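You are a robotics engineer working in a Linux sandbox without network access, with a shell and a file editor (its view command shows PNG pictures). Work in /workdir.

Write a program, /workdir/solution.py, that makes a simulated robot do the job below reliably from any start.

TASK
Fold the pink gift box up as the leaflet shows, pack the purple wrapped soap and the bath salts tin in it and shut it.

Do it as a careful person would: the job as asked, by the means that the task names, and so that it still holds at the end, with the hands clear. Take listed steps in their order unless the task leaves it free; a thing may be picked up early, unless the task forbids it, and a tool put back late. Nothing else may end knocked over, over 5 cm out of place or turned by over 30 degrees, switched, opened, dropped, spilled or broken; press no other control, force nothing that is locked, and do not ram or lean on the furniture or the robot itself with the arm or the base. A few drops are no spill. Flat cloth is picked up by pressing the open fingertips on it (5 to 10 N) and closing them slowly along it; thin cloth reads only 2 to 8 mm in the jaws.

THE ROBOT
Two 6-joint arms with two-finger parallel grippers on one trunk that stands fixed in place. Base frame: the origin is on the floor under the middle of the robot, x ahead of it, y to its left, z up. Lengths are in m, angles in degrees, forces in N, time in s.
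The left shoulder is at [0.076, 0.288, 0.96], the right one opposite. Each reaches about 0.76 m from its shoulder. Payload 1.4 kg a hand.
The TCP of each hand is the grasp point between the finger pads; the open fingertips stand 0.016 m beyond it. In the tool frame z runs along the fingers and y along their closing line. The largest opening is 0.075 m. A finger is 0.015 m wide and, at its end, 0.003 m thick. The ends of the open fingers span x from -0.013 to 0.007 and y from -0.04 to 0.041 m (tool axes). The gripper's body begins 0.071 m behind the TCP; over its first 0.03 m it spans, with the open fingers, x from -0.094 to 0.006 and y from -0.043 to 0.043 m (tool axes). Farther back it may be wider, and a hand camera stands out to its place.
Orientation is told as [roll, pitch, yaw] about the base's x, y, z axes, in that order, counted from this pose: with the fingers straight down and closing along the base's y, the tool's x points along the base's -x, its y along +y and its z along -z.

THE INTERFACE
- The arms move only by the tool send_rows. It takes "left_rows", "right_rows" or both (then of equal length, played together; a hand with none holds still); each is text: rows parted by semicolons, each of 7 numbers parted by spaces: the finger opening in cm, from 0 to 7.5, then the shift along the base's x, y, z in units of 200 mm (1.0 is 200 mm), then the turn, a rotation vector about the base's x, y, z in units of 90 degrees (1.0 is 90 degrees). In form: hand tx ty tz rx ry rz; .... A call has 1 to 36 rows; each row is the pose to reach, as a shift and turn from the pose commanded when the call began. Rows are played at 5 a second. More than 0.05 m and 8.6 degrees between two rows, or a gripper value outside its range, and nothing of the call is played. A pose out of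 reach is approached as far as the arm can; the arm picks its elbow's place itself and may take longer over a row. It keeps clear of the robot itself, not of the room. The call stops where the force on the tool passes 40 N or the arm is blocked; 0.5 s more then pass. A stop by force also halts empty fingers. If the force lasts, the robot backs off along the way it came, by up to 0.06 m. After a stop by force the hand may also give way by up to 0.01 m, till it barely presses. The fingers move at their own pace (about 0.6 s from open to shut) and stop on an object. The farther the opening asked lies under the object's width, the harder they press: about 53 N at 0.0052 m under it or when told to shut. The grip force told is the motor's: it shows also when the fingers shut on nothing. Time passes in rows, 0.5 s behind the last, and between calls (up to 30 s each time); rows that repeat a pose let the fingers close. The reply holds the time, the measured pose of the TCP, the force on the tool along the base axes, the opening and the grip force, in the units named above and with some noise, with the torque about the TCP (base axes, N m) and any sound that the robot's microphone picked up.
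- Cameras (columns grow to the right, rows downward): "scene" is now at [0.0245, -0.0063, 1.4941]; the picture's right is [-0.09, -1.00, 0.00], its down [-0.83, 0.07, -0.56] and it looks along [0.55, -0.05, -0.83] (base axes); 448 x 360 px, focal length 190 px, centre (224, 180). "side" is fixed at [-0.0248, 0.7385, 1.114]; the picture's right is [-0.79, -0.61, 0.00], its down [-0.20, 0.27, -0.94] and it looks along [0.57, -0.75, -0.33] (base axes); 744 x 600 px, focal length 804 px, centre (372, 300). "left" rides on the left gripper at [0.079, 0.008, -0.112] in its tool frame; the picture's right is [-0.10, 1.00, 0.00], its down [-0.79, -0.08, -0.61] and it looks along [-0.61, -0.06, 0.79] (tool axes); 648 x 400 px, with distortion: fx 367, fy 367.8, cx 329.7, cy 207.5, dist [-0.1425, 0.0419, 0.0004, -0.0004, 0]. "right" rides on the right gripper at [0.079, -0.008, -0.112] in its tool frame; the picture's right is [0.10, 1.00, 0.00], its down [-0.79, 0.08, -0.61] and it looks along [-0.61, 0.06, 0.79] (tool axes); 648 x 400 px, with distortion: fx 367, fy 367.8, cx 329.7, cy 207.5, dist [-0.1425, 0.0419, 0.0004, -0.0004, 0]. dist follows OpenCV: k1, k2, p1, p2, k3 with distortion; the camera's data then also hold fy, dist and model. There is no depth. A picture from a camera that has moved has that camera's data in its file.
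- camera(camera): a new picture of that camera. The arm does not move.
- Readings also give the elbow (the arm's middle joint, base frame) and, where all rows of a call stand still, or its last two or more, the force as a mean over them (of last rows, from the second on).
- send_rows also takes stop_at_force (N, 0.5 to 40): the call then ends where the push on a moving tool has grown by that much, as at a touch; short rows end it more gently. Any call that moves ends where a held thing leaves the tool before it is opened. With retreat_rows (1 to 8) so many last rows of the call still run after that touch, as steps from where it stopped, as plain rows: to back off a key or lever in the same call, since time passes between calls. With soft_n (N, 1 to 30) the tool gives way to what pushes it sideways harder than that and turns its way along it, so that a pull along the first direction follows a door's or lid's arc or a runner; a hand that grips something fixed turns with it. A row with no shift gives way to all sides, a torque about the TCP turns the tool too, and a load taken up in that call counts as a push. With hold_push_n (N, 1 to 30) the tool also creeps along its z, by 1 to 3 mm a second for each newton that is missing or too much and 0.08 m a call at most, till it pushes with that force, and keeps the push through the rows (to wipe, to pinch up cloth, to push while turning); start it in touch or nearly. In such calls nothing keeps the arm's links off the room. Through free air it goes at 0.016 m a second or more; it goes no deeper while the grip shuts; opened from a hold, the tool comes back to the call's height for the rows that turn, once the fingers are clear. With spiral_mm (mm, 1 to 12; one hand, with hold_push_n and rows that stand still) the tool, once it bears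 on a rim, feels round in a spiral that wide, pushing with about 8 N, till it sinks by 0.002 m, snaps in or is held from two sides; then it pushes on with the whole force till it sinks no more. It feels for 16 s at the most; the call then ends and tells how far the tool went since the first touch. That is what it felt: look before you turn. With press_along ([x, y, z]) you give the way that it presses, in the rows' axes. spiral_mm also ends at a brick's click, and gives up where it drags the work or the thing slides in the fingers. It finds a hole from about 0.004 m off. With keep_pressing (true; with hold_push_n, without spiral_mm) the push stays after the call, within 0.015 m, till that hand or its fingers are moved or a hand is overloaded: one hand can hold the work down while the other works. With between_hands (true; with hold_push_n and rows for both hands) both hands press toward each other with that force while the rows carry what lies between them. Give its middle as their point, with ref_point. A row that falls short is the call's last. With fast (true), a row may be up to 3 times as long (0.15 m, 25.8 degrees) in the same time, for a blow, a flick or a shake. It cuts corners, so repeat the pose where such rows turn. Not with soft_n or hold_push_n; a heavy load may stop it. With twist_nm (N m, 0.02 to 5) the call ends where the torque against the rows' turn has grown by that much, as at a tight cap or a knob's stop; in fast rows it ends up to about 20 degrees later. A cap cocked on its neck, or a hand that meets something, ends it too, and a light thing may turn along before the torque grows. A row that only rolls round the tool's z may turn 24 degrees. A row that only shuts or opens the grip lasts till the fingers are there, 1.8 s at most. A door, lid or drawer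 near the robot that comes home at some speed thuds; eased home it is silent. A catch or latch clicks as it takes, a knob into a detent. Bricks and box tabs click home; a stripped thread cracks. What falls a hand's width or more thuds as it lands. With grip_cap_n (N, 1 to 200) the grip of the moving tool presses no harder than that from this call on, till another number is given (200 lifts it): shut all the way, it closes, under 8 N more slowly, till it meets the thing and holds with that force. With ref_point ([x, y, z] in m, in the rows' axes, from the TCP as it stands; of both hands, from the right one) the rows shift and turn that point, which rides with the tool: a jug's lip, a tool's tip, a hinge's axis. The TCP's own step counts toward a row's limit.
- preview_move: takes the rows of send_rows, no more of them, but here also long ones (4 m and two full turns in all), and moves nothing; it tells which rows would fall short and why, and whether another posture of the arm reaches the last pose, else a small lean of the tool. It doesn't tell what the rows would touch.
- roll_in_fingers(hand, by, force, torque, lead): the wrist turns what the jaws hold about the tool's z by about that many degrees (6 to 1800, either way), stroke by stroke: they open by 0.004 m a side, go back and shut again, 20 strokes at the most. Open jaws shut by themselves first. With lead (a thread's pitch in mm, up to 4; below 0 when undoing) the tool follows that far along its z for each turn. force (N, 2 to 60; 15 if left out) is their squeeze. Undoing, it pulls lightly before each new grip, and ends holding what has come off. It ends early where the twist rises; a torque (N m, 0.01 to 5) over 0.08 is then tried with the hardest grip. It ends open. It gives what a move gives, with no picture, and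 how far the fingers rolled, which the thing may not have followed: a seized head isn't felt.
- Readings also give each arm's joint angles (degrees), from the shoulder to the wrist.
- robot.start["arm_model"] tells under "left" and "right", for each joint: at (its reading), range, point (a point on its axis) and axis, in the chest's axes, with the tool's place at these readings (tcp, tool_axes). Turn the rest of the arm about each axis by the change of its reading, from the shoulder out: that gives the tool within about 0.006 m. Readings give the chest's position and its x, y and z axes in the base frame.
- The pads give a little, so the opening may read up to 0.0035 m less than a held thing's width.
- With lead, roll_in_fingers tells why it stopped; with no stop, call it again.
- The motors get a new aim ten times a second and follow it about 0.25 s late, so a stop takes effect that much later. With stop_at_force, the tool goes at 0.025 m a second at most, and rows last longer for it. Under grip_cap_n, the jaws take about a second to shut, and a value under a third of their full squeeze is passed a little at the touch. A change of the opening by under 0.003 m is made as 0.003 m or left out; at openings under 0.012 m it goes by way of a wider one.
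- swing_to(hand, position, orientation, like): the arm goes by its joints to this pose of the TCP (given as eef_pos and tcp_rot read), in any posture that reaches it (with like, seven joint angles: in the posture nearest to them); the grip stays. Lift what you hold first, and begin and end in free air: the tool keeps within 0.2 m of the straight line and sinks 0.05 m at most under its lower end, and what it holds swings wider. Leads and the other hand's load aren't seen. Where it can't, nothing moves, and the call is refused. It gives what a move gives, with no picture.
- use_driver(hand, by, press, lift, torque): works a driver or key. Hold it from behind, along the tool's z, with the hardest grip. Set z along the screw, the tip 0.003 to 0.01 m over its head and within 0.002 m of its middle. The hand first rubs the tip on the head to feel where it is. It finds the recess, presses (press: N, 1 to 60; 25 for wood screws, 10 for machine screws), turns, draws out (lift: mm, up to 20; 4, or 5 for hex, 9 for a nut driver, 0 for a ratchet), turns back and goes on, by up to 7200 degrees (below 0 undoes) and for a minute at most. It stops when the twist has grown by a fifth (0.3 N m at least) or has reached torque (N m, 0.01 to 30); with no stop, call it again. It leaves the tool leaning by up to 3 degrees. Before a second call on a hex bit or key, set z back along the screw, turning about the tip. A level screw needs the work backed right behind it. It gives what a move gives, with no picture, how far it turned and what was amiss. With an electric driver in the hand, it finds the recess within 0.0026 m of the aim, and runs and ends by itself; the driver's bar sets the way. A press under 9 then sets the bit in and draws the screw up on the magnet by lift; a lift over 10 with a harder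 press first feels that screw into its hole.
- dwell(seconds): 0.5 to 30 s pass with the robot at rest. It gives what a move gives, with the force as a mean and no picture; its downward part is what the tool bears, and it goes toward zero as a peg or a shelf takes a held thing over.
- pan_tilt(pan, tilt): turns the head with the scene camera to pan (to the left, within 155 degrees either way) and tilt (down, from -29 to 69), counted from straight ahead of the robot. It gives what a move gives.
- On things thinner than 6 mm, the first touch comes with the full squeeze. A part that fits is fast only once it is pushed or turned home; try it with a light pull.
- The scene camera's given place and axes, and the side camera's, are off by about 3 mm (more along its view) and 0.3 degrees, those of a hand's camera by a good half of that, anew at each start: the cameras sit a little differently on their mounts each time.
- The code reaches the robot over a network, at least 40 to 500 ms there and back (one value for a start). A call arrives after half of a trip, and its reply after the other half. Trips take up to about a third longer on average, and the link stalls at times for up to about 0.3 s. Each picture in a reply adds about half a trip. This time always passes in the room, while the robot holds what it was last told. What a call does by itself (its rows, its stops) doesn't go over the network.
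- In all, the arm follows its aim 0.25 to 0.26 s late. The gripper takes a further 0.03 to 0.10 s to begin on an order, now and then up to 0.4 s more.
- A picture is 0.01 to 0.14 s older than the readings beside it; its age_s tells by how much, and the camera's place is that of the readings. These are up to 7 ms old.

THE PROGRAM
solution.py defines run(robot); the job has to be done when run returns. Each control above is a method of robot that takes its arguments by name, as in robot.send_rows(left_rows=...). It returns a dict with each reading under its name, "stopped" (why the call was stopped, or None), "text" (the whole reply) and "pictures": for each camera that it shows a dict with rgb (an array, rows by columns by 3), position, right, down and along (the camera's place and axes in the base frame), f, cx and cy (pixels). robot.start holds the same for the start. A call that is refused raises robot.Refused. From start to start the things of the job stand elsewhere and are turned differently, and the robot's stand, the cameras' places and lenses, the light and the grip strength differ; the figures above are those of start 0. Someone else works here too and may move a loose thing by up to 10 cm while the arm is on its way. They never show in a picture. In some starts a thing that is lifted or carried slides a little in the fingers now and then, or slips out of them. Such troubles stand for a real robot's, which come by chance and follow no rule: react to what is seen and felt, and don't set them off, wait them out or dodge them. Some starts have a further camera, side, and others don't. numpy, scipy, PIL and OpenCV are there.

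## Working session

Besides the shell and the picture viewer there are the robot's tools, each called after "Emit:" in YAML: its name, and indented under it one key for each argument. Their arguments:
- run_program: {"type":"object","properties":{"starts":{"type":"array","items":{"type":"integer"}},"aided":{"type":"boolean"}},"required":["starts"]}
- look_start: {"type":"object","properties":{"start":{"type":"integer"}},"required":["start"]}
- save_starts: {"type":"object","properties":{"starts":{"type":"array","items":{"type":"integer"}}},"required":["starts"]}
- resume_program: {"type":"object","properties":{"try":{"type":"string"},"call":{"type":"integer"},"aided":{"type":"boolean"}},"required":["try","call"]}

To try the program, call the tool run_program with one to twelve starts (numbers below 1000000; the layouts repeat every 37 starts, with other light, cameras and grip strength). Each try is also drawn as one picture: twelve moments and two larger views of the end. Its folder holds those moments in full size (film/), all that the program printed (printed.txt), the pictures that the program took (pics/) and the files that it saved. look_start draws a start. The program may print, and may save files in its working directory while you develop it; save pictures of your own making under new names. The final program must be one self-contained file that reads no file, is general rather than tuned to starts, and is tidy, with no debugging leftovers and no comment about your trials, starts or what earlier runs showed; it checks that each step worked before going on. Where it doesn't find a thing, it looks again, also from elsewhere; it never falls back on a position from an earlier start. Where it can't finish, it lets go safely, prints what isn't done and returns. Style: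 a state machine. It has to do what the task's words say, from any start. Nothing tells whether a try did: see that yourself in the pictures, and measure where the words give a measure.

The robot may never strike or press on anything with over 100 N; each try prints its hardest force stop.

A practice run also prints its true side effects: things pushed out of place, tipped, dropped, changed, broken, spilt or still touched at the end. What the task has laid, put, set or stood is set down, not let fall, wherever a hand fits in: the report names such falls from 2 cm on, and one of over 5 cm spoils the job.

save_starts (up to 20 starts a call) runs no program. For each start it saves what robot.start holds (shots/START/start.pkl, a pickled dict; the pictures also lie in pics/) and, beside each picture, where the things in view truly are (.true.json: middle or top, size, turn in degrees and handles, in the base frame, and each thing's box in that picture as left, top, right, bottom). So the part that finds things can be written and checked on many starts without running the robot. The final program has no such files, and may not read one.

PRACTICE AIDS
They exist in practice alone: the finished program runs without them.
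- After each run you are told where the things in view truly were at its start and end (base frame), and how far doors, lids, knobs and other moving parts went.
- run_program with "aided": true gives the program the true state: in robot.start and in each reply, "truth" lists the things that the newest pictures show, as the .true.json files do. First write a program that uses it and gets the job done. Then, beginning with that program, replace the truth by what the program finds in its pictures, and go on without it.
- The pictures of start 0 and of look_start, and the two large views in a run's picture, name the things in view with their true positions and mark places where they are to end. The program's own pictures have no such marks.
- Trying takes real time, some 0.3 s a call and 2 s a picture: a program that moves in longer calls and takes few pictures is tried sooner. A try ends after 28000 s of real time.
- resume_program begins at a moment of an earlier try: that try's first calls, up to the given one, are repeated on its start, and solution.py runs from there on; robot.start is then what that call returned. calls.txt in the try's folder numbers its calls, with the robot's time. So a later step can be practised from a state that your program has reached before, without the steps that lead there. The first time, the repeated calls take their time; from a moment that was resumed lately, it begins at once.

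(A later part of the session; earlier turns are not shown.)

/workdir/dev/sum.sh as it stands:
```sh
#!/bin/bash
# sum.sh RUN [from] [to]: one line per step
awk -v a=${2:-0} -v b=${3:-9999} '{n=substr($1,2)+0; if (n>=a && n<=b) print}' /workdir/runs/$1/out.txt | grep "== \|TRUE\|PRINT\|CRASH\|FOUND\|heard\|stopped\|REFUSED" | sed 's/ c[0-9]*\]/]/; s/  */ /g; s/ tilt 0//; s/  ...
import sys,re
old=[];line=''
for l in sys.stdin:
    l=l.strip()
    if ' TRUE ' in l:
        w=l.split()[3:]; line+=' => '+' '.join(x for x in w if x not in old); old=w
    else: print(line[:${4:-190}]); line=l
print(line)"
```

Emit:
run_program:
  starts: [22,3,15,28,8,21,26,13]
  aided: true

```text
start 22: the program ran to its end; ended at 1165 s after 383 calls; force stops 0; side effects: wj gift inner is still touched; picture: runs/090_start22/film.png
truly, at the start (base frame, m): pink gift box middle [0.475, 0.044, 0.721], turned 29.0 degrees; purple wrapped soap middle [0.495, -0.287, 0.734], turned -71.0 degrees; pink gift box inside top [0.474, 0.045, 0.723], turned 29.0 degrees; bath salts tin middle [0.412, -0.31, 0.734], turned -75.0 degrees; pink gift box lid flap middle [0.339, 0.285, 0.721], turned to 0.0 degrees (shut 90.0, open 0.0); pink gift box right lid wing middle [0.465, 0.259, 0.721], turned to 0.0 degrees (shut 90.0, open 0.0); pink gift box lid middle [0.382, 0.209, 0.721], turned to 0.0 degrees (shut 90.0, open 0.0); pink gift box left lid wing middle [0.297, 0.165, 0.721], turned to 0.0 degrees (shut 90.0, open 0.0); pink gift box right back ear middle [0.521, 0.181, 0.721], turned to 0.0 degrees (shut 90.0, open 0.0); pink gift box back wall middle [0.427, 0.129, 0.721], turned to -0.0 degrees (shut 90.0, open 0.0); black soap tray middle [0.454, -0.299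, 0.724], turned -75.0 degrees; pink gift box left back ear middle [0.334, 0.076, 0.721], turned to 0.0 degrees (shut 90.0, open 0.0); pink gift box right side middle [0.568, 0.096, 0.721], turned to -0.0 degrees (shut 90.0, open 0.0)
truly, at the end (base frame, m): pink gift box middle [0.318, -0.333, 0.852], turned 0.0 degrees; purple wrapped soap middle [0.495, -0.287, 0.734], turned -71.0 degrees; pink gift box inside top [0.318, -0.331, 0.853], turned 0.0 degrees; bath salts tin middle [0.412, -0.31, 0.734], turned -75.0 degrees; pink gift box inner wall middle [0.311, -0.428, 0.938], turned to 2.8 degrees (shut 90.0, open 0.0); pink gift box wall top middle [0.313, -0.428, 0.91], turned to 25.0 degrees (shut 90.0, open 0.0); pink gift box front wall middle [0.315, -0.416, 0.884], turned to 54.4 degrees (shut 90.0, open 0.0); pink gift box left front ear middle [0.249, -0.405, 0.891], turned to 72.7 degrees (shut 90.0, open 0.0); pink gift box right front ear middle [0.381, -0.405, 0.902], turned to 71.2 degrees (shut 90.0, open 0.0); pink gift box left side middle [0.225, -0.33, 0.868], turned to 67.8 degrees (shut 90.0, open 0.0); pink gift box right side middle [0.408, -0.33, 0.883], turned to 65.3 degrees (shut 90.0, open 0.0); pink gift box left back ear middle [0.251, -0.26, 0.872], turned to 87.9 degrees (shut 90.0, open 0.0); pink gift box right back ear middle [0.381, -0.259, 0.883], turned to 87.0 degrees (shut 90.0, open 0.0); pink gift box back wall middle [0.319, -0.24, 0.83], turned to -22.7 degrees (shut 90.0, open 0.0); black soap tray middle [0.454, -0.299, 0.724], turned -75.0 degrees; pink gift box lid middle [0.323, -0.161, 0.783], turned to -0.9 degrees (shut 90.0, open 0.0)
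truly, parts that move: pink gift box lid flap turns from 90 (shut) to 0 (open) degrees: 0 at the start, 0 to 0 on the way, 0 at the end; pink gift box right lid wing turns from 90 (shut) to 0 (open) degrees: 0 at the start, 0 to 0.8 on the way, 0.8 at the end; pink gift box lid turns from 90 (shut) to 0 (open) degrees: 0 at the start, -15.8 to 2.7 on the way, -0.9 at the end; pink gift box left lid wing turns from 90 (shut) to 0 (open) degrees: 0 at the start, -1.1 to 0.6 on the way, -1.1 at the end; pink gift box right back ear turns from 90 (shut) to 0 (open) degrees: 0 at the start, -0.5 to 155.7 on the way, 87 at the end; pink gift box back wall turns from 90 (shut) to 0 (open) degrees: -0 at the start, -67.6 to 9.3 on the way, -22.7 at the end; pink gift box left back ear turns from 90 (shut) to 0 (open) degrees: 0 at the start, 0 to 155.9 on the way, 87.9 at the end; pink gift box right side turns from 90 (shut) to 0 (open) degrees: -0 at the start, -0 to 131.4 on the way, 65.3 at the end
Setback: the box is lost
Setback: the table, the leaflet or the box is not to be seen
Setback: the table, the leaflet or the box is not to be seen
Setback: the table, the leaflet or the box is not to be seen
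Setback: the table, the leaflet or the box is not to be seen
Setback: the table, the leaflet or the box is not to be seen
Setback: the table, the leaflet or the box is not to be seen
Setback: the table, the leaflet or the box is not to be seen
Not done: roll the front wall in and all that follows.

start 3: the program ran to its end; ended at 1295 s after 423 calls; force stops 0; side effects: wj gift inner is still touched; wj gift right back ear is still touched; picture: runs/090_start3/film.png
truly, at the start (base frame, m): pink gift box middle [0.397, 0.243, 0.721], turned -148.0 degrees; purple wrapped soap middle [0.502, -0.154, 0.734], turned -99.0 degrees; pink gift box inside top [0.397, 0.241, 0.723], turned -148.0 degrees; bath salts tin middle [0.418, -0.134, 0.734], turned -103.0 degrees; pink gift box right side middle [0.306, 0.186, 0.721], turned to -0.0 degrees (shut 90.0, open 0.0); pink gift box right front ear middle [0.254, 0.268, 0.721], turned to -0.0 degrees (shut 90.0, open 0.0); pink gift box right back ear middle [0.357, 0.104, 0.721], turned to 0.0 degrees (shut 90.0, open 0.0); pink gift box front wall middle [0.345, 0.325, 0.721], turned to -0.0 degrees (shut 90.0, open 0.0); pink gift box back wall middle [0.448, 0.16, 0.721], turned to -0.0 degrees (shut 90.0, open 0.0); pink gift box wall top middle [0.33, 0.35, 0.721], turned to -0.0 degrees (shut 90.0, open 0.0); pink gift box inner wall middle [0.315, 0.374, 0.721], turned to 0.0 degrees (shut 90.0, open 0.0); pink gift box right lid wing middle [0.417, 0.028, 0.721], turned to 0.0 degrees (shut 90.0, open 0.0); pink gift box lid middle [0.497, 0.082, 0.721], turned to 0.0 degrees (shut 90.0, open 0.0); pink gift box left side middle [0.487, 0.299, 0.721], turned to -0.0 degrees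 (shut 90.0, open 0.0); pink gift box left front ear middle [0.436, 0.382, 0.721], turned to -0.0 degrees (shut 90.0, open 0.0); pink gift box left back ear middle [0.539, 0.217, 0.721], turned to 0.0 degrees (shut 90.0, open 0.0)
truly, at the end (base frame, m): pink gift box middle [0.142, 0.026, 0.212], turned 96.0 degrees; purple wrapped soap middle [0.502, -0.154, 0.734], turned -99.0 degrees; bath salts tin middle [0.418, -0.134, 0.734], turned -103.0 degrees; black soap tray middle [0.46, -0.144, 0.724], turned -103.0 degrees
truly, parts that move: pink gift box right side turns from 90 (shut) to 0 (open) degrees: -0 at the start, -0 to 134.5 on the way, 64.4 at the end; pink gift box right front ear turns from 90 (shut) to 0 (open) degrees: -0 at the start, -1 to 142.7 on the way, 83.1 at the end; pink gift box right back ear turns from 90 (shut) to 0 (open) degrees: 0 at the start, -0.7 to 155.9 on the way, 54.4 at the end; pink gift box front wall turns from 90 (shut) to 0 (open) degrees: -0 at the start, -1.9 to 106.5 on the way, 13.1 at the end; pink gift box back wall turns from 90 (shut) to 0 (open) degrees: -0 at the start, -66.3 to 9.4 on the way, -34.9 at the end; pink gift box wall top turns from 90 (shut) to 0 (open) degrees: -0 at the start, -0.2 to 93.1 on the way, 32.6 at the end; pink gift box inner wall turns from 90 (shut) to 0 (open) degrees: 0 at the start, -48.5 to 111.4 on the way, 52.2 at the end; pink gift box right lid wing turns from 90 (shut) to 0 (open) degrees: 0 at the start, 0 to 0.7 on the way, 0.7 at the end
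Setback: SABOTAGE
Setback: the box is lost
Setback: the table, the leaflet or the box is not to be seen
Setback: the table, the leaflet or the box is not to be seen
Setback: the table, the leaflet or the box is not to be seen
Setback: the table, the leaflet or the box is not to be seen
Setback: the table, the leaflet or the box is not to be seen
Setback: the table, the leaflet or the box is not to be seen
Setback: the table, the leaflet or the box is not to be seen
Not done: roll the front wall in and all that follows.

start 15: the program ran to its end; ended at 1079 s after 335 calls; force stops 0; side effects: none; picture: runs/090_start15/film.png
truly, at the start (base frame, m): pink gift box middle [0.486, 0.102, 0.721], turned 145.0 degrees; purple wrapped soap middle [0.555, -0.261, 0.734], turned -93.0 degrees; pink gift box inside top [0.485, 0.101, 0.723], turned 145.0 degrees; bath salts tin middle [0.47, -0.25, 0.734], turned -97.0 degrees; pink gift box lid flap middle [0.325, -0.123, 0.721], turned to 0.0 degrees (shut 90.0, open 0.0); pink gift box left lid wing middle [0.452, -0.11, 0.721], turned to 0.0 degrees (shut 90.0, open 0.0); pink gift box lid middle [0.376, -0.052, 0.721], turned to -0.0 degrees (shut 90.0, open 0.0); black soap tray middle [0.513, -0.256, 0.724], turned -97.0 degrees; pink gift box right lid wing middle [0.296, 0.001, 0.721], turned to 0.0 degrees (shut 90.0, open 0.0); pink gift box right front ear middle [0.455, 0.244, 0.721], turned to -0.0 degrees (shut 90.0, open 0.0); pink gift box left back ear middle [0.517, -0.039, 0.721], turned to 0.0 degrees (shut 90.0, open 0.0); pink gift box back wall middle [0.429, 0.023, 0.721], turned to -0.0 degrees (shut 90.0, open 0.0); pink gift box right side middle [0.398, 0.164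, 0.721], turned to -0.0 degrees (shut 90.0, open 0.0); pink gift box right back ear middle [0.342, 0.085, 0.721], turned to 0.0 degrees (shut 90.0, open 0.0); pink gift box inner wall middle [0.575, 0.228, 0.721], turned to -0.0 degrees (shut 90.0, open 0.0); pink gift box wall top middle [0.559, 0.205, 0.721], turned to -0.0 degrees (shut 90.0, open 0.0)
truly, at the end (base frame, m): pink gift box middle [0.122, -0.391, 0.062], turned 157.0 degrees; purple wrapped soap middle [0.555, -0.261, 0.734], turned -93.0 degrees; bath salts tin middle [0.47, -0.25, 0.734], turned -97.0 degrees; black soap tray middle [0.513, -0.256, 0.724], turned -97.0 degrees
truly, parts that move: pink gift box lid flap turns from 90 (shut) to 0 (open) degrees: 0 at the start, 0 to 0 on the way, -0 at the end; pink gift box left lid wing turns from 90 (shut) to 0 (open) degrees: 0 at the start, 0 to 0.7 on the way, 0.7 at the end; pink gift box lid turns from 90 (shut) to 0 (open) degrees: -0 at the start, -0.4 to 0.6 on the way, 0.6 at the end; pink gift box right lid wing turns from 90 (shut) to 0 (open) degrees: 0 at the start, 0 to 0.1 on the way, 0.1 at the end; pink gift box right front ear turns from 90 (shut) to 0 (open) degrees: -0 at the start, -1 to 111.7 on the way, 89.9 at the end; pink gift box left back ear turns from 90 (shut) to 0 (open) degrees: 0 at the start, -1.3 to 155.5 on the way, 88 at the end; pink gift box back wall turns from 90 (shut) to 0 (open) degrees: -0 at the start, -0.7 to 9.6 on the way, 0 at the end; pink gift box right side turns from 90 (shut) to 0 (open) degrees: -0 at the start, -0 to 134.7 on the way, 87.8 at the end
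Setback: the box is not as it was
Setback: the box is lost
Setback: the table, the leaflet or the box is not to be seen
Setback: the table, the leaflet or the box is not to be seen
Setback: the table, the leaflet or the box is not to be seen
Setback: the table, the leaflet or the box is not to be seen
Setback: the table, the leaflet or the box is not to be seen
Setback: the table, the leaflet or the box is not to be seen
Setback: the table, the leaflet or the box is not to be seen
Not done: roll the front wall in and all that follows.

start 28: the program ran to its end; ended at 673 s after 236 calls; force stops 0; side effects: none; picture: runs/090_start28/film.png
truly, at the start (base frame, m): pink gift box middle [0.495, 0.133, 0.721], turned 169.0 degrees; purple wrapped soap middle [0.606, -0.244, 0.734], turned -78.0 degrees; pink gift box inside top [0.495, 0.132, 0.723], turned 169.0 degrees; bath salts tin middle [0.521, -0.256, 0.734], turned -82.0 degrees; pink gift box right front ear middle [0.409, 0.249, 0.721], turned to -0.0 degrees (shut 90.0, open 0.0); pink gift box inner wall middle [0.525, 0.285, 0.721], turned to -0.0 degrees (shut 90.0, open 0.0); pink gift box wall top middle [0.519, 0.257, 0.721], turned to -0.0 degrees (shut 90.0, open 0.0); pink gift box front wall middle [0.514, 0.229, 0.721], turned to -0.0 degrees (shut 90.0, open 0.0); pink gift box right side middle [0.39, 0.154, 0.721], turned to -0.0 degrees (shut 90.0, open 0.0); pink gift box left front ear middle [0.619, 0.209, 0.721], turned to -0.0 degrees (shut 90.0, open 0.0); black soap tray middle [0.564, -0.25, 0.724], turned -82.0 degrees; pink gift box lid flap middle [0.443, -0.138, 0.721], turned to 0.0 degrees (shut 90.0, open 0.0)
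truly, at the end (base frame, m): pink gift box middle [0.442, 0.27, 0.722], turned 176.0 degrees; purple wrapped soap middle [0.606, -0.244, 0.734], turned -78.0 degrees; pink gift box inside top [0.442, 0.269, 0.723], turned 176.0 degrees; bath salts tin middle [0.521, -0.256, 0.734], turned -82.0 degrees; pink gift box right front ear middle [0.363, 0.374, 0.746], turned to -0.0 degrees (shut 90.0, open 0.0); pink gift box right side middle [0.356, 0.277, 0.747], turned to 78.1 degrees (shut 90.0, open 0.0); pink gift box wall top middle [0.452, 0.396, 0.722], turned to -0.1 degrees (shut 90.0, open 0.0); pink gift box inner wall middle [0.454, 0.424, 0.722], turned to -0.0 degrees (shut 90.0, open 0.0); pink gift box front wall middle [0.45, 0.367, 0.722], turned to 0.2 degrees (shut 90.0, open 0.0); pink gift box right back ear middle [0.348, 0.181, 0.746], turned to 0.0 degrees (shut 90.0, open 0.0); pink gift box left front ear middle [0.556, 0.359, 0.727], turned to 0.1 degrees (shut 90.0, open 0.0); pink gift box back wall middle [0.435, 0.173, 0.722], turned to 0.0 degrees (shut 90.0, open 0.0); pink gift box left side middle [0.548, 0.262, 0.727], turned to 13.0 degrees (shut 90.0, open 0.0); black soap tray middle [0.564, -0.25, 0.724], turned -82.0 degrees; pink gift box right lid wing middle [0.331, 0.086, 0.722], turned to 0.0 degrees (shut 90.0, open 0.0); pink gift box left back ear middle [0.541, 0.166, 0.727], turned to 0.0 degrees (shut 90.0, open 0.0)
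truly, parts that move: pink gift box right front ear turns from 90 (shut) to 0 (open) degrees: -0 at the start, -0 to 0.1 on the way, -0 at the end; pink gift box inner wall turns from 90 (shut) to 0 (open) degrees: -0 at the start, -0 to -0 on the way, -0 at the end; pink gift box wall top turns from 90 (shut) to 0 (open) degrees: -0 at the start, -0.1 to -0 on the way, -0.1 at the end; pink gift box front wall turns from 90 (shut) to 0 (open) degrees: -0 at the start, -0 to 0.2 on the way, 0.2 at the end; pink gift box right side turns from 90 (shut) to 0 (open) degrees: -0 at the start, -0 to 131.6 on the way, 78.1 at the end; pink gift box left front ear turns from 90 (shut) to 0 (open) degrees: -0 at the start, -0 to 0.1 on the way, 0.1 at the end; pink gift box lid flap turns from 90 (shut) to 0 (open) degrees: 0 at the start, 0 to 0 on the way, 0 at the end; pink gift box right back ear turns from 90 (shut) to 0 (open) degrees: 0 at the start, 0 to 0.1 on the way, 0 at the end
Not done: fold the left side and all that follows.

start 8: the program ran to its end; ended at 1885 s after 537 calls; force stops 0; side effects: none; picture: runs/090_start8/film.png
truly, at the start (base frame, m): pink gift box middle [0.332, 0.26, 0.721], turned 175.0 degrees; purple wrapped soap middle [0.441, -0.163, 0.734], turned -92.0 degrees; pink gift box inside top [0.331, 0.258, 0.723], turned 175.0 degrees; bath salts tin middle [0.356, -0.153, 0.734], turned -96.0 degrees; pink gift box lid flap middle [0.306, -0.016, 0.721], turned to 0.0 degrees (shut 90.0, open 0.0); pink gift box front wall middle [0.341, 0.357, 0.721], turned to -0.0 degrees (shut 90.0, open 0.0); pink gift box wall top middle [0.343, 0.385, 0.721], turned to -0.0 degrees (shut 90.0, open 0.0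); pink gift box lid middle [0.314, 0.071, 0.721], turned to 0.0 degrees (shut 90.0, open 0.0); pink gift box inner wall middle [0.346, 0.414, 0.721], turned to -0.0 degrees (shut 90.0, open 0.0); pink gift box right lid wing middle [0.218, 0.077, 0.721], turned to 0.0 degrees (shut 90.0, open 0.0); pink gift box right side middle [0.225, 0.27, 0.721], turned to -0.0 degrees (shut 90.0, open 0.0); pink gift box right front ear middle [0.234, 0.367, 0.721], turned to -0.0 degrees (shut 90.0, open 0.0); pink gift box left side middle [0.438, 0.25, 0.721], turned to -0.0 degrees (shut 90.0, open 0.0); pink gift box left front ear middle [0.447, 0.347, 0.721], turned to -0.0 degrees (shut 90.0, open 0.0); pink gift box back wall middle [0.323, 0.163, 0.721], turned to -0.0 degrees (shut 90.0, open 0.0); pink gift box left lid wing middle [0.41, 0.059, 0.721], turned to 0.0 degrees (shut 90.0, open 0.0)
truly, at the end (base frame, m): pink gift box middle [0.362, -0.284, 0.733], turned 21.0 degrees; purple wrapped soap middle [0.443, -0.086, 0.734], turned -75.0 degrees; pink gift box inside top [0.361, -0.283, 0.735], turned 21.0 degrees; bath salts tin middle [0.372, -0.122, 0.734], turned -74.0 degrees; pink gift box inner wall middle [0.388, -0.364, 0.782], turned to 67.2 degrees (shut 90.0, open 0.0); pink gift box left front ear middle [0.334, -0.375, 0.753], turned to 80.2 degrees (shut 90.0, open 0.0); pink gift box wall top middle [0.397, -0.385, 0.769], turned to 42.4 degrees (shut 90.0, open 0.0); pink gift box left side middle [0.281, -0.317, 0.751], turned to 81.3 degrees (shut 90.0, open 0.0); pink gift box front wall middle [0.393, -0.368, 0.747], turned to 50.5 degrees (shut 90.0, open 0.0); pink gift box right front ear middle [0.44, -0.335, 0.763], turned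 to 80.2 degrees (shut 90.0, open 0.0); pink gift box left back ear middle [0.282, -0.241, 0.762], turned to 85.1 degrees (shut 90.0, open 0.0); pink gift box right side middle [0.44, -0.256, 0.766], turned to 81.3 degrees (shut 90.0, open 0.0); pink gift box right back ear middle [0.389, -0.202, 0.772], turned to 86.9 degrees (shut 90.0, open 0.0); pink gift box back wall middle [0.327, -0.194, 0.74], turned to 0.1 degrees (shut 90.0, open 0.0); pink gift box left lid wing middle [0.204, -0.139, 0.737], turned to 0.3 degrees (shut 90.0, open 0.0); pink gift box lid middle [0.294, -0.108, 0.745], turned to -1.1 degrees (shut 90.0, open 0.0)
truly, parts that move: pink gift box lid flap turns from 90 (shut) to 0 (open) degrees: 0 at the start, 0 to 0 on the way, 0 at the end; pink gift box front wall turns from 90 (shut) to 0 (open) degrees: -0 at the start, -0 to 90.6 on the way, 50.5 at the end; pink gift box wall top turns from 90 (shut) to 0 (open) degrees: -0 at the start, -0 to 90.3 on the way, 42.4 at the end; pink gift box lid turns from 90 (shut) to 0 (open) degrees: 0 at the start, -6.1 to 0.1 on the way, -1.1 at the end; pink gift box inner wall turns from 90 (shut) to 0 (open) degrees: -0 at the start, -0 to 123.6 on the way, 67.2 at the end; pink gift box right lid wing turns from 90 (shut) to 0 (open) degrees: 0 at the start, -1.5 to 1.4 on the way, -0 at the end; pink gift box right side turns from 90 (shut) to 0 (open) degrees: -0 at the start, -0 to 132.7 on the way, 81.3 at the end; pink gift box right front ear turns from 90 (shut) to 0 (open) degrees: -0 at the start, -0.8 to 110.8 on the way, 80.2 at the end
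Setback: the box is lost
Setback: the box is lost
Setback: the box is lost
Setback: the box is lost
Setback: the box is lost
Setback: the box is lost
Setback: the box is lost
Setback: the box is lost
Not done: roll the front wall in and all that follows.

start 21: the program ran to its end; ended at 1089 s after 355 calls; force stops 0; side effects: wj gift front is still touched; wj gift inner is still touched; wj gift right front ear is still touched; picture: runs/090_start21/film.png
truly, at the start (base frame, m): pink gift box middle [0.448, 0.183, 0.721], turned 160.0 degrees; purple wrapped soap middle [0.436, -0.25, 0.734], turned -92.0 degrees; pink gift box inside top [0.448, 0.182, 0.723], turned 160.0 degrees; bath salts tin middle [0.351, -0.241, 0.734], turned -96.0 degrees; pink gift box right front ear middle [0.38, 0.311, 0.721], turned to -0.0 degrees (shut 90.0, open 0.0); pink gift box lid flap middle [0.355, -0.077, 0.721], turned to 0.0 degrees (shut 90.0, open 0.0); black soap tray middle [0.393, -0.245, 0.724], turned -96.0 degrees; pink gift box inner wall middle [0.5, 0.329, 0.721], turned to -0.0 degrees (shut 90.0, open 0.0); pink gift box wall top middle [0.491, 0.302, 0.721], turned to -0.0 degrees (shut 90.0, open 0.0); pink gift box lid middle [0.385, 0.005, 0.721], turned to 0.0 degrees (shut 90.0, open 0.0); pink gift box right lid wing middle [0.293, 0.035, 0.721], turned to 0.0 degrees (shut 90.0, open 0.0); pink gift box front wall middle [0.481, 0.275, 0.721], turned to -0.0 degrees (shut 90.0, open 0.0); pink gift box right side middle [0.347, 0.219, 0.721], turned to -0.0 degrees (shut 90.0, open 0.0); pink gift box left lid wing middle [0.474, -0.03, 0.721], turned to 0.0 degrees (shut 90.0, open 0.0); pink gift box back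 wall middle [0.416, 0.092, 0.721], turned to -0.0 degrees (shut 90.0, open 0.0); pink gift box right back ear middle [0.315, 0.128, 0.721], turned to 0.0 degrees (shut 90.0, open 0.0)
truly, at the end (base frame, m): pink gift box middle [0.319, -0.375, 0.898], turned 0.0 degrees; purple wrapped soap middle [0.45, -0.23, 0.734], turned -103.0 degrees; pink gift box inside top [0.319, -0.372, 0.898], turned 0.0 degrees; bath salts tin middle [0.368, -0.206, 0.734], turned -108.0 degrees; pink gift box front wall middle [0.307, -0.431, 0.967], turned to 50.9 degrees (shut 90.0, open 0.0); pink gift box inner wall middle [0.306, -0.428, 0.973], turned to 152.2 degrees (shut 90.0, open 0.0); pink gift box wall top middle [0.302, -0.43, 0.995], turned to 28.0 degrees (shut 90.0, open 0.0); pink gift box left front ear middle [0.24, -0.409, 0.957], turned to 83.1 degrees (shut 90.0, open 0.0); pink gift box right front ear middle [0.413, -0.426, 0.988], turned to 55.8 degrees (shut 90.0, open 0.0); pink gift box left side middle [0.224, -0.361, 0.899], turned to 62.5 degrees (shut 90.0, open 0.0); pink gift box right side middle [0.425, -0.375, 0.917], turned to -1.9 degrees (shut 90.0, open 0.0); pink gift box left back ear middle [0.255, -0.295, 0.868], turned to 80.0 degrees (shut 90.0, open 0.0); pink gift box back wall middle [0.33, -0.297, 0.84], turned to 4.9 degrees (shut 90.0, open 0.0); pink gift box right back ear middle [0.429, -0.304, 0.898], turned to 91.0 degrees (shut 90.0, open 0.0); pink gift box lid middle [0.339, -0.22, 0.791], turned to 0.2 degrees (shut 90.0, open 0.0); pink gift box left lid wing middle [0.244, -0.217, 0.773], turned to 5.8 degrees (shut 90.0, open 0.0)
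truly, parts that move: pink gift box right front ear turns from 90 (shut) to 0 (open) degrees: -0 at the start, -1.1 to 113.5 on the way, 55.8 at the end; pink gift box lid flap turns from 90 (shut) to 0 (open) degrees: 0 at the start, 0 to 0 on the way, -0 at the end; pink gift box inner wall turns from 90 (shut) to 0 (open) degrees: -0 at the start, -0 to 156.4 on the way, 152.2 at the end; pink gift box wall top turns from 90 (shut) to 0 (open) degrees: -0 at the start, -5.4 to 98.1 on the way, 28 at the end; pink gift box lid turns from 90 (shut) to 0 (open) degrees: 0 at the start, -26.5 to 4.1 on the way, 0.2 at the end; pink gift box right lid wing turns from 90 (shut) to 0 (open) degrees: 0 at the start, -1.4 to 0.1 on the way, -1.4 at the end; pink gift box front wall turns from 90 (shut) to 0 (open) degrees: -0 at the start, -0.7 to 90.5 on the way, 50.9 at the end; pink gift box right side turns from 90 (shut) to 0 (open) degrees: -0 at the start, -21.4 to 134.8 on the way, -1.9 at the end
Setback: SABOTAGE
Setback: the box is lost
Setback: the box is lost
Setback: the table, the leaflet or the box is not to be seen
Setback: the table, the leaflet or the box is not to be seen
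Setback: the table, the leaflet or the box is not to be seen
Setback: the table, the leaflet or the box is not to be seen
Setback: the table, the leaflet or the box is not to be seen
Setback: the table, the leaflet or the box is not to be seen
Not done: roll the front wall in and all that follows.

start 26: the program ran to its end; ended at 1076 s after 341 calls; force stops 0; side effects: wj gift is still touched; wj gift front is still touched; wj gift inner is still touched; picture: runs/090_start26/film.png
truly, at the start (base frame, m): pink gift box middle [0.467, 0.191, 0.721], turned 148.0 degrees; purple wrapped soap middle [0.555, -0.274, 0.734], turned -106.0 degrees; pink gift box inside top [0.466, 0.19, 0.723], turned 148.0 degrees; bath salts tin middle [0.474, -0.245, 0.734], turned -110.0 degrees; pink gift box lid flap middle [0.32, -0.043, 0.721], turned to 0.0 degrees (shut 90.0, open 0.0); pink gift box lid middle [0.367, 0.031, 0.721], turned to -0.0 degrees (shut 90.0, open 0.0); pink gift box left lid wing middle [0.447, -0.023, 0.721], turned to 0.0 degrees (shut 90.0, open 0.0); pink gift box right lid wing middle [0.284, 0.079, 0.721], turned to 0.0 degrees (shut 90.0, open 0.0); pink gift box right back ear middle [0.325, 0.166, 0.721], turned to 0.0 degrees (shut 90.0, open 0.0); pink gift box back wall middle [0.416, 0.109, 0.721], turned to -0.0 degrees (shut 90.0, open 0.0); pink gift box right side middle [0.376, 0.248, 0.721], turned to -0.0 degrees (shut 90.0, open 0.0); pink gift box left back ear middle [0.507, 0.052, 0.721], turned to 0.0 degrees (shut 90.0, open 0.0); black soap tray middle [0.514, -0.26, 0.724], turned -110.0 degrees; pink gift box right front ear middle [0.428, 0.33, 0.721], turned to -0.0 degrees (shut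 90.0, open 0.0); pink gift box front wall middle [0.519, 0.274, 0.721], turned to -0.0 degrees (shut 90.0, open 0.0); pink gift box left side middle [0.558, 0.134, 0.721], turned to -0.0 degrees (shut 90.0, open 0.0)
truly, at the end (base frame, m): pink gift box middle [0.352, -0.358, 0.932], turned 0.0 degrees; purple wrapped soap middle [0.555, -0.274, 0.734], turned -106.0 degrees; pink gift box inside top [0.352, -0.357, 0.933], turned 0.0 degrees; bath salts tin middle [0.474, -0.245, 0.734], turned -110.0 degrees; pink gift box left front ear middle [0.297, -0.423, 0.963], turned to 89.6 degrees (shut 90.0, open 0.0); pink gift box front wall middle [0.35, -0.426, 0.966], turned to 89.8 degrees (shut 90.0, open 0.0); pink gift box inner wall middle [0.35, -0.419, 0.967], turned to 109.0 degrees (shut 90.0, open 0.0); pink gift box wall top middle [0.348, -0.42, 0.992], turned to 68.7 degrees (shut 90.0, open 0.0); pink gift box left side middle [0.268, -0.355, 0.952], turned to 88.3 degrees (shut 90.0, open 0.0); pink gift box right front ear middle [0.402, -0.423, 0.969], turned to 89.6 degrees (shut 90.0, open 0.0); pink gift box left back ear middle [0.297, -0.286, 0.946], turned to 88.2 degrees (shut 90.0, open 0.0); pink gift box right side middle [0.432, -0.355, 0.962], turned to 88.3 degrees (shut 90.0, open 0.0); pink gift box back wall middle [0.353, -0.262, 0.919], turned to -1.6 degrees (shut 90.0, open 0.0); pink gift box right back ear middle [0.405, -0.282, 0.952], turned to 79.2 degrees (shut 90.0, open 0.0); pink gift box lid middle [0.354, -0.171, 0.904], turned to -0.4 degrees (shut 90.0, open 0.0); pink gift box left lid wing middle [0.258, -0.168, 0.899], turned to 1.4 degrees (shut 90.0, open 0.0)
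truly, parts that move: pink gift box lid flap turns from 90 (shut) to 0 (open) degrees: 0 at the start, 0 to 0 on the way, 0 at the end; pink gift box lid turns from 90 (shut) to 0 (open) degrees: -0 at the start, -12.4 to 0.3 on the way, -0.4 at the end; pink gift box left lid wing turns from 90 (shut) to 0 (open) degrees: 0 at the start, 0 to 1.4 on the way, 1.4 at the end; pink gift box right lid wing turns from 90 (shut) to 0 (open) degrees: 0 at the start, 0 to 0.5 on the way, 0.5 at the end; pink gift box right back ear turns from 90 (shut) to 0 (open) degrees: 0 at the start, -0.2 to 156.4 on the way, 79.2 at the end; pink gift box back wall turns from 90 (shut) to 0 (open) degrees: -0 at the start, -25.1 to 8.8 on the way, -1.6 at the end; pink gift box right side turns from 90 (shut) to 0 (open) degrees: -0 at the start, -0 to 131.6 on the way, 88.3 at the end; pink gift box left back ear turns from 90 (shut) to 0 (open) degrees: 0 at the start, 0 to 155.8 on the way, 88.2 at the end
Setback: SABOTAGE
Setback: the box is lost
Setback: the table, the leaflet or the box is not to be seen
Setback: the table, the leaflet or the box is not to be seen
Setback: the box is lost
Setback: the table, the leaflet or the box is not to be seen
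Setback: the table, the leaflet or the box is not to be seen
Setback: the table, the leaflet or the box is not to be seen
Setback: the table, the leaflet or the box is not to be seen
Not done: roll the front wall in and all that follows.

start 13: the program ran to its end; ended at 895 s after 308 calls; force stops 0; side effects: wj gift right side is still touched; picture: runs/090_start13/film.png
truly, at the start (base frame, m): pink gift box middle [0.429, 0.266, 0.721], turned -167.0 degrees; purple wrapped soap middle [0.51, -0.119, 0.734], turned -94.0 degrees; pink gift box inside top [0.429, 0.265, 0.723], turned -167.0 degrees; bath salts tin middle [0.424, -0.107, 0.734], turned -98.0 degrees; pink gift box right side middle [0.325, 0.242, 0.721], turned to -0.0 degrees (shut 90.0, open 0.0); pink gift box right back ear middle [0.346, 0.148, 0.721], turned to 0.0 degrees (shut 90.0, open 0.0); pink gift box back wall middle [0.451, 0.172, 0.721], turned to -0.0 degrees (shut 90.0, open 0.0); pink gift box right front ear middle [0.303, 0.338, 0.721], turned to -0.0 degrees (shut 90.0, open 0.0); pink gift box right lid wing middle [0.378, 0.057, 0.721], turned to 0.0 degrees (shut 90.0, open 0.0); pink gift box front wall middle [0.407, 0.361, 0.721], turned to -0.0 degrees (shut 90.0, open 0.0); pink gift box lid middle [0.471, 0.082, 0.721], turned to 0.0 degrees (shut 90.0, open 0.0); pink gift box wall top middle [0.401, 0.389, 0.721], turned to -0.0 degrees (shut 90.0, open 0.0); pink gift box left side middle [0.533, 0.29, 0.721], turned to -0.0 degrees (shut 90.0, open 0.0); pink gift box inner wall middle [0.395, 0.417, 0.721], turned to -0.0 degrees (shut 90.0, open 0.0); pink gift box left back ear middle [0.555, 0.196, 0.721], turned to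 0.0 degrees (shut 90.0, open 0.0); pink gift box left front ear middle [0.512, 0.385, 0.721], turned to -0.0 degrees (shut 90.0, open 0.0)
truly, at the end (base frame, m): pink gift box middle [0.278, 0.496, 0.893], turned -88.0 degrees; purple wrapped soap middle [0.51, -0.119, 0.734], turned -94.0 degrees; pink gift box inside top [0.279, 0.496, 0.894], turned -88.0 degrees; bath salts tin middle [0.424, -0.107, 0.734], turned -98.0 degrees; pink gift box right side middle [0.282, 0.419, 0.946], turned to 70.5 degrees (shut 90.0, open 0.0); pink gift box right back ear middle [0.359, 0.447, 0.94], turned to 71.2 degrees (shut 90.0, open 0.0); pink gift box right front ear middle [0.206, 0.448, 0.951], turned to 75.1 degrees (shut 90.0, open 0.0); pink gift box back wall middle [0.375, 0.496, 0.886], turned to -1.1 degrees (shut 90.0, open 0.0); pink gift box inner wall middle [0.196, 0.515, 0.953], turned to 63.1 degrees (shut 90.0, open 0.0); pink gift box front wall middle [0.19, 0.502, 0.917], turned to 46.9 degrees (shut 90.0, open 0.0); pink gift box wall top middle [0.174, 0.51, 0.939], turned to 38.1 degrees (shut 90.0, open 0.0); pink gift box left back ear middle [0.347, 0.564, 0.898], turned to 87.5 degrees (shut 90.0, open 0.0); pink gift box left front ear middle [0.201, 0.564, 0.908], turned to 73.0 degrees (shut 90.0, open 0.0); pink gift box left side middle [0.277, 0.588, 0.886], turned to 74.3 degrees (shut 90.0, open 0.0); pink gift box right lid wing middle [0.472, 0.405, 0.91], turned to 0.4 degrees (shut 90.0, open 0.0); pink gift box lid middle [0.466, 0.496, 0.878], turned to -0.1 degrees (shut 90.0, open 0.0)
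truly, parts that move: pink gift box right side turns from 90 (shut) to 0 (open) degrees: -0 at the start, -0 to 134.3 on the way, 70.5 at the end; pink gift box right back ear turns from 90 (shut) to 0 (open) degrees: 0 at the start, -0.3 to 146.1 on the way, 71.2 at the end; pink gift box back wall turns from 90 (shut) to 0 (open) degrees: -0 at the start, -2.8 to 8.9 on the way, -1.1 at the end; pink gift box right front ear turns from 90 (shut) to 0 (open) degrees: -0 at the start, -0.6 to 111.5 on the way, 75.1 at the end; pink gift box right lid wing turns from 90 (shut) to 0 (open) degrees: 0 at the start, 0 to 0.5 on the way, 0.4 at the end; pink gift box front wall turns from 90 (shut) to 0 (open) degrees: -0 at the start, -1.5 to 90.6 on the way, 46.9 at the end; pink gift box lid turns from 90 (shut) to 0 (open) degrees: 0 at the start, -1.6 to 2.7 on the way, -0.1 at the end; pink gift box wall top turns from 90 (shut) to 0 (open) degrees: -0 at the start, -0.2 to 93.9 on the way, 38.1 at the end
Setback: the box is lost
Setback: the table, the leaflet or the box is not to be seen
Setback: the table, the leaflet or the box is not to be seen
Setback: the table, the leaflet or the box is not to be seen
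Setback: the table, the leaflet or the box is not to be seen
Setback: the table, the leaflet or the box is not to be seen
Setback: the table, the leaflet or the box is not to be seen
Setback: the table, the leaflet or the box is not to be seen
Not done: roll the front wall in and all that follows.
```

```bash
cd /workdir; ls runs | tail -12; wc -l src/*.py; for k in 22 15 8 13; do echo == $k; dev/sum.sh 090_start$k 0 9999 170 | tail -22; done
```

```text
089_start11
089_start20
089_start22
089_start3
090_start13
090_start15
090_start21
090_start22
090_start26
090_start28
090_start3
090_start8
   133 src/10_geometry.py
   128 src/15_arm.py
   156 src/20_card.py
   191 src/30_vision.py
    90 src/35_room.py
   214 src/40_motion.py
   222 src/50_planner.py
   273 src/60_bench.py
   513 src/70_skills.py
   202 src/75_pack.py
   151 src/80_job.py
   139 src/90_dev.py
  2412 total
== 22
[84 t248]  right side left f-1 t0 y=12 d2.80 m36 c0.27 => 401,162,722 rs=25
[95 t278]  right side left f-1 t0 y=12 d0 m44 c0.33 => 401,161,722 rs=54
[105 t309]  right side left f-1 t0 y=12 d0 m28 c0.20 => 400,159,722 rs=78
[114 t347]  left front ear right f1 t-95 y=-3 c0.10 | left right side f-1 t0 y=0 c0
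[134 t410]  left front ear right f1 t-95 y=-3 c0.10 | left right side f-1 t0 y=0 c0 => 397,153,722 rs=77 ls=77 lfe=64
[151 t463] == CARRY for right front ear left right side f-1 t0 y=0 c0 -> 349,118,721 y-18.1 rs => 357,112,722 y-18.0
[162 t496]  right front ear right f1 t85 y=3 c0.03 | left left side f-1 t-0 y=-20 c0.10 => 362,110,722 rs=78 rfe=62
[181 t559]  left back ear left f-1 t85 y=3 c0.04 | right right side f1 t-20 y=-25 c0.10 => 365,110,722 ls=78 lbe=88
[200 t620] == CARRY for right back ear left right side f-1 t0 y=0 c0 -> 400,198,721 y42.2 rs= => 403,187,722 y41.0 rs=77
[218 t678]  right back ear left f-1 t-85 y=-3 c0.08 | right left side f1 t20 y=25 c0.13 => 402,186,722 rs=78 rbe=87 lfe=61
[237 t741]  roll the front wall in right f1 t-30 y=-30 c0.73 | left right side f-1 t0 y=20 c0.01 => 355,246,722 y30.0 fw=40 wt=27 iw=3 rfe=72 ls=68 lfe=66
[315 t912] == CARRY for roll the front wall in left right side f1 t20 y=0 c0.10 -> 409,94,721 y-15.1 fw= => 422,86,722 y-14.0 fw=34 rs=71 rfe=65
[327 t957]  roll the front wall in right f1 t0 y=0 c0.02 | left left side f1 t-40 y=-20 c0.26
[367 t1099] PRINT Setback: the box is lost
[371 t1126] PRINT Setback: the table, the leaflet or the box is not to be seen
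[373 t1133] PRINT Setback: the table, the leaflet or the box is not to be seen
[375 t1139] PRINT Setback: the table, the leaflet or the box is not to be seen
[377 t1145] PRINT Setback: the table, the leaflet or the box is not to be seen
[379 t1152] PRINT Setback: the table, the leaflet or the box is not to be seen
[381 t1158] PRINT Setback: the table, the leaflet or the box is not to be seen
[383 t1164] PRINT Setback: the table, the leaflet or the box is not to be seen
[383 t1164] PRINT Not done: roll the front wall in and all that follows.
== 15
[135 t412]  right front ear left f-1 t95 y=3 c0.53 | right left side f1 t-40 y=-20 c0.27
[153 t461]  right front ear left f-1 t95 y=3 c0.53 | right left side f1 t-40 y=-20 c0.37 => 431,339,722 y103.0 rfe=63 ls=75
[169 t516] == CARRY for left front ear left right side f-1 t0 y=0 c0 -> 427,225,721 y57.3 rs= => 429,224,722 y58.0 ls=74
[183 t555]  left front ear right f1 t-105 y=-3 c0.22 | left right side f-1 t0 y=20 c0 => 429,223,722 ls=75 lfe=62
[201 t612]  right back ear left f-1 t-95 y=-3 c0.45 | right left side f1 t-0 y=25 c0
[208 t630] PRINT Setback: the box is not as it was => 432,228,722
[212 t638]  right back ear left f-1 t-95 y=-3 c0.39 | right left side f1 t-0 y=25 c0 => 435,231,722 rs=79 rbe=87
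[230 t694] == CARRY for left back ear left right side f-1 t0 y=0 c0 -> 369,112,721 y-17.1 rs => 370,109,722 y-17.0 rs=78
[243 t738]  left back ear left f-1 t85 y=3 c0.05 | right right side f1 t-20 y=-25 c0.14 => 371,106,722 y-15.0 rs=75 ls=74 lbe=88
[263 t806] == CARRY for roll the front wall in left right side f1 t20 y=0 c0.10 -> 408,109,721 y-15.5 rs => 428,101,722 y-12.0 rs=74
[276 t851]  roll the front wall in right f1 t0 y=0 c0.04 | left left side f1 t-40 y=-20 c0.25
[308 t944] stopped: stopped in row 24 (right hand): the held thing left the tool; the commanded pose is now th
[308 t944] ['heard: thud']
[319 t1011] PRINT Setback: the box is lost
[323 t1039] PRINT Setback: the table, the leaflet or the box is not to be seen
[325 t1046] PRINT Setback: the table, the leaflet or the box is not to be seen
[327 t1053] PRINT Setback: the table, the leaflet or the box is not to be seen
[329 t1059] PRINT Setback: the table, the leaflet or the box is not to be seen
[331 t1065] PRINT Setback: the table, the leaflet or the box is not to be seen
[333 t1072] PRINT Setback: the table, the leaflet or the box is not to be seen
[335 t1078] PRINT Setback: the table, the leaflet or the box is not to be seen
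[335 t1078] PRINT Not done: roll the front wall in and all that follows.
== 8
[216 t550]  left front ear left f-1 t-85 y=-3 c0.02 | right right side f1 t40 y=20 c0.44
[235 t600]  left front ear left f-1 t-85 y=-3 c0.02 | right right side f1 t40 y=20 c0.61 => 301,255,722 rs=75 lfe=63
[254 t655] == CARRY for right front ear left left side f1 t-0 y=-0 c0 -> 380,296,721 y142.4 rs => 375,293,722 y143.0 ls=70
[267 t696]  right front ear left f-1 t85 y=3 c0 | right left side f1 t-40 y=-20 c0.22 => 375,294,722 y142.0 rfe=63 ls=72
[286 t750] == CARRY for left back ear left left side f1 t-0 y=-0 c0 -> 317,339,721 y-142.1 r => 317,336,722 y-144.0 ls=70
[297 t785] == CARRY for left back ear left left side f-1 t-0 y=-0 c0 -> 319,297,721 y-143.3 r => 316,298,722 ls=71
[306 t804]  left back ear left f1 t95 y=3 c1.16 | right right side f1 t40 y=20 c1.24 => 315,299,722 y-145.0 rs=74 ls=70 lbe=86
[325 t865] == CARRY for right back ear left left side f-1 t-20 y=-0 c0.10 -> 257,262,721 y-84.3 rs => 254,259,722 y-86.0
[337 t896]  right back ear right f1 t-105 y=-3 c0.75 | left left side f-1 t-20 y=-20 c0.12 => 254,260,722 rs=72 rbe=88 ls=71
[361 t964] == CARRY for roll the front wall in left right side f1 t0 y=0 c0 -> 397,182,721 y-10.0 rs => 390,182,722 y-12.0 rs=70
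[377 t1011] == CARRY for roll the front wall in left left side f1 t-0 y=-0 c0 -> 374,262,721 y34.0 rs= => 370,261,722 y33.0 ls=72
[387 t1041]  roll the front wall in right f1 t-30 y=-15 c0.63 | left right side f1 t20 y=10 c0.14
[427 t1162] PRINT Setback: the box is lost
[440 t1251] stopped: stopped in row 20 (right hand): the held thing left the tool; the commanded pose is now th
[445 t1270] PRINT Setback: the box is lost
[461 t1380] PRINT Setback: the box is lost
[476 t1473] PRINT Setback: the box is lost
[491 t1571] PRINT Setback: the box is lost
[506 t1665] PRINT Setback: the box is lost
[521 t1768] PRINT Setback: the box is lost
[536 t1867] PRINT Setback: the box is lost
[537 t1885] PRINT Not done: roll the front wall in and all that follows.
== 13
[89 t240]  left side left f1 t0 y=-12 d0 m36 c0.11 => 371,351,722 ls=76
[106 t296] == CARRY for right front ear left right side f-1 t0 y=0 c0 -> 374,310,721 y103.0 rs => 372,313,722
[116 t315]  right front ear left f-1 t85 y=3 c0.07 | right left side f1 t-40 y=25 c0.41
[134 t364] == CARRY for right front ear left right side f-1 t0 y=0 c0 -> 417,269,721 y132.4 rs => 412,275,722 y133.0 ls=75
[146 t392]  right front ear left f-1 t85 y=3 c0 | right left side f1 t-40 y=-20 c0.23 => 412,276,722 rs=78 rfe=62 ls=76
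[164 t446] == CARRY for left front ear left right side f-1 t0 y=0 c0 -> 396,196,721 y58.4 rs= => 390,203,722 y59.0 rs=79 ls=75
[175 t477]  left front ear right f1 t-105 y=-3 c0.21 | left right side f-1 t0 y=20 c0 => 392,203,722 rs=80 ls=76 lfe=63
[192 t527]  right back ear left f-1 t-95 y=-3 c0.86 | right left side f1 t-0 y=25 c0.03 => 394,203,722 y60.0 rbe=87
[212 t588] == CARRY for left back ear left right side f-1 t0 y=0 c0 -> 377,200,721 y-15.3 rs => 374,203,722 y-14.0
[223 t621]  left back ear left f-1 t85 y=3 c0.02 | right right side f1 t-40 y=-25 c0.24 => 372,204,722 lbe=88
[242 t678] == CARRY for roll the front wall in left right side f-1 t0 y=0 c0 -> 396,244,721 y16.2 rs= => 390,242,722 y16.0
[252 t713]  roll the front wall in right f1 t-30 y=-15 c0.64 | left right side f1 t0 y=20 c0.02
[287 t807] stopped: stopped in row 3 (right hand): the held thing left the tool; the commanded pose is now the
[292 t834] PRINT Setback: the box is lost
[296 t861] PRINT Setback: the table, the leaflet or the box is not to be seen
[298 t866] PRINT Setback: the table, the leaflet or the box is not to be seen
[300 t872] PRINT Setback: the table, the leaflet or the box is not to be seen
[302 t878] PRINT Setback: the table, the leaflet or the box is not to be seen
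[304 t884] PRINT Setback: the table, the leaflet or the box is not to be seen
[306 t889] PRINT Setback: the table, the leaflet or the box is not to be seen
[308 t895] PRINT Setback: the table, the leaflet or the box is not to be seen
[308 t895] PRINT Not done: roll the front wall in and all that follows.
```

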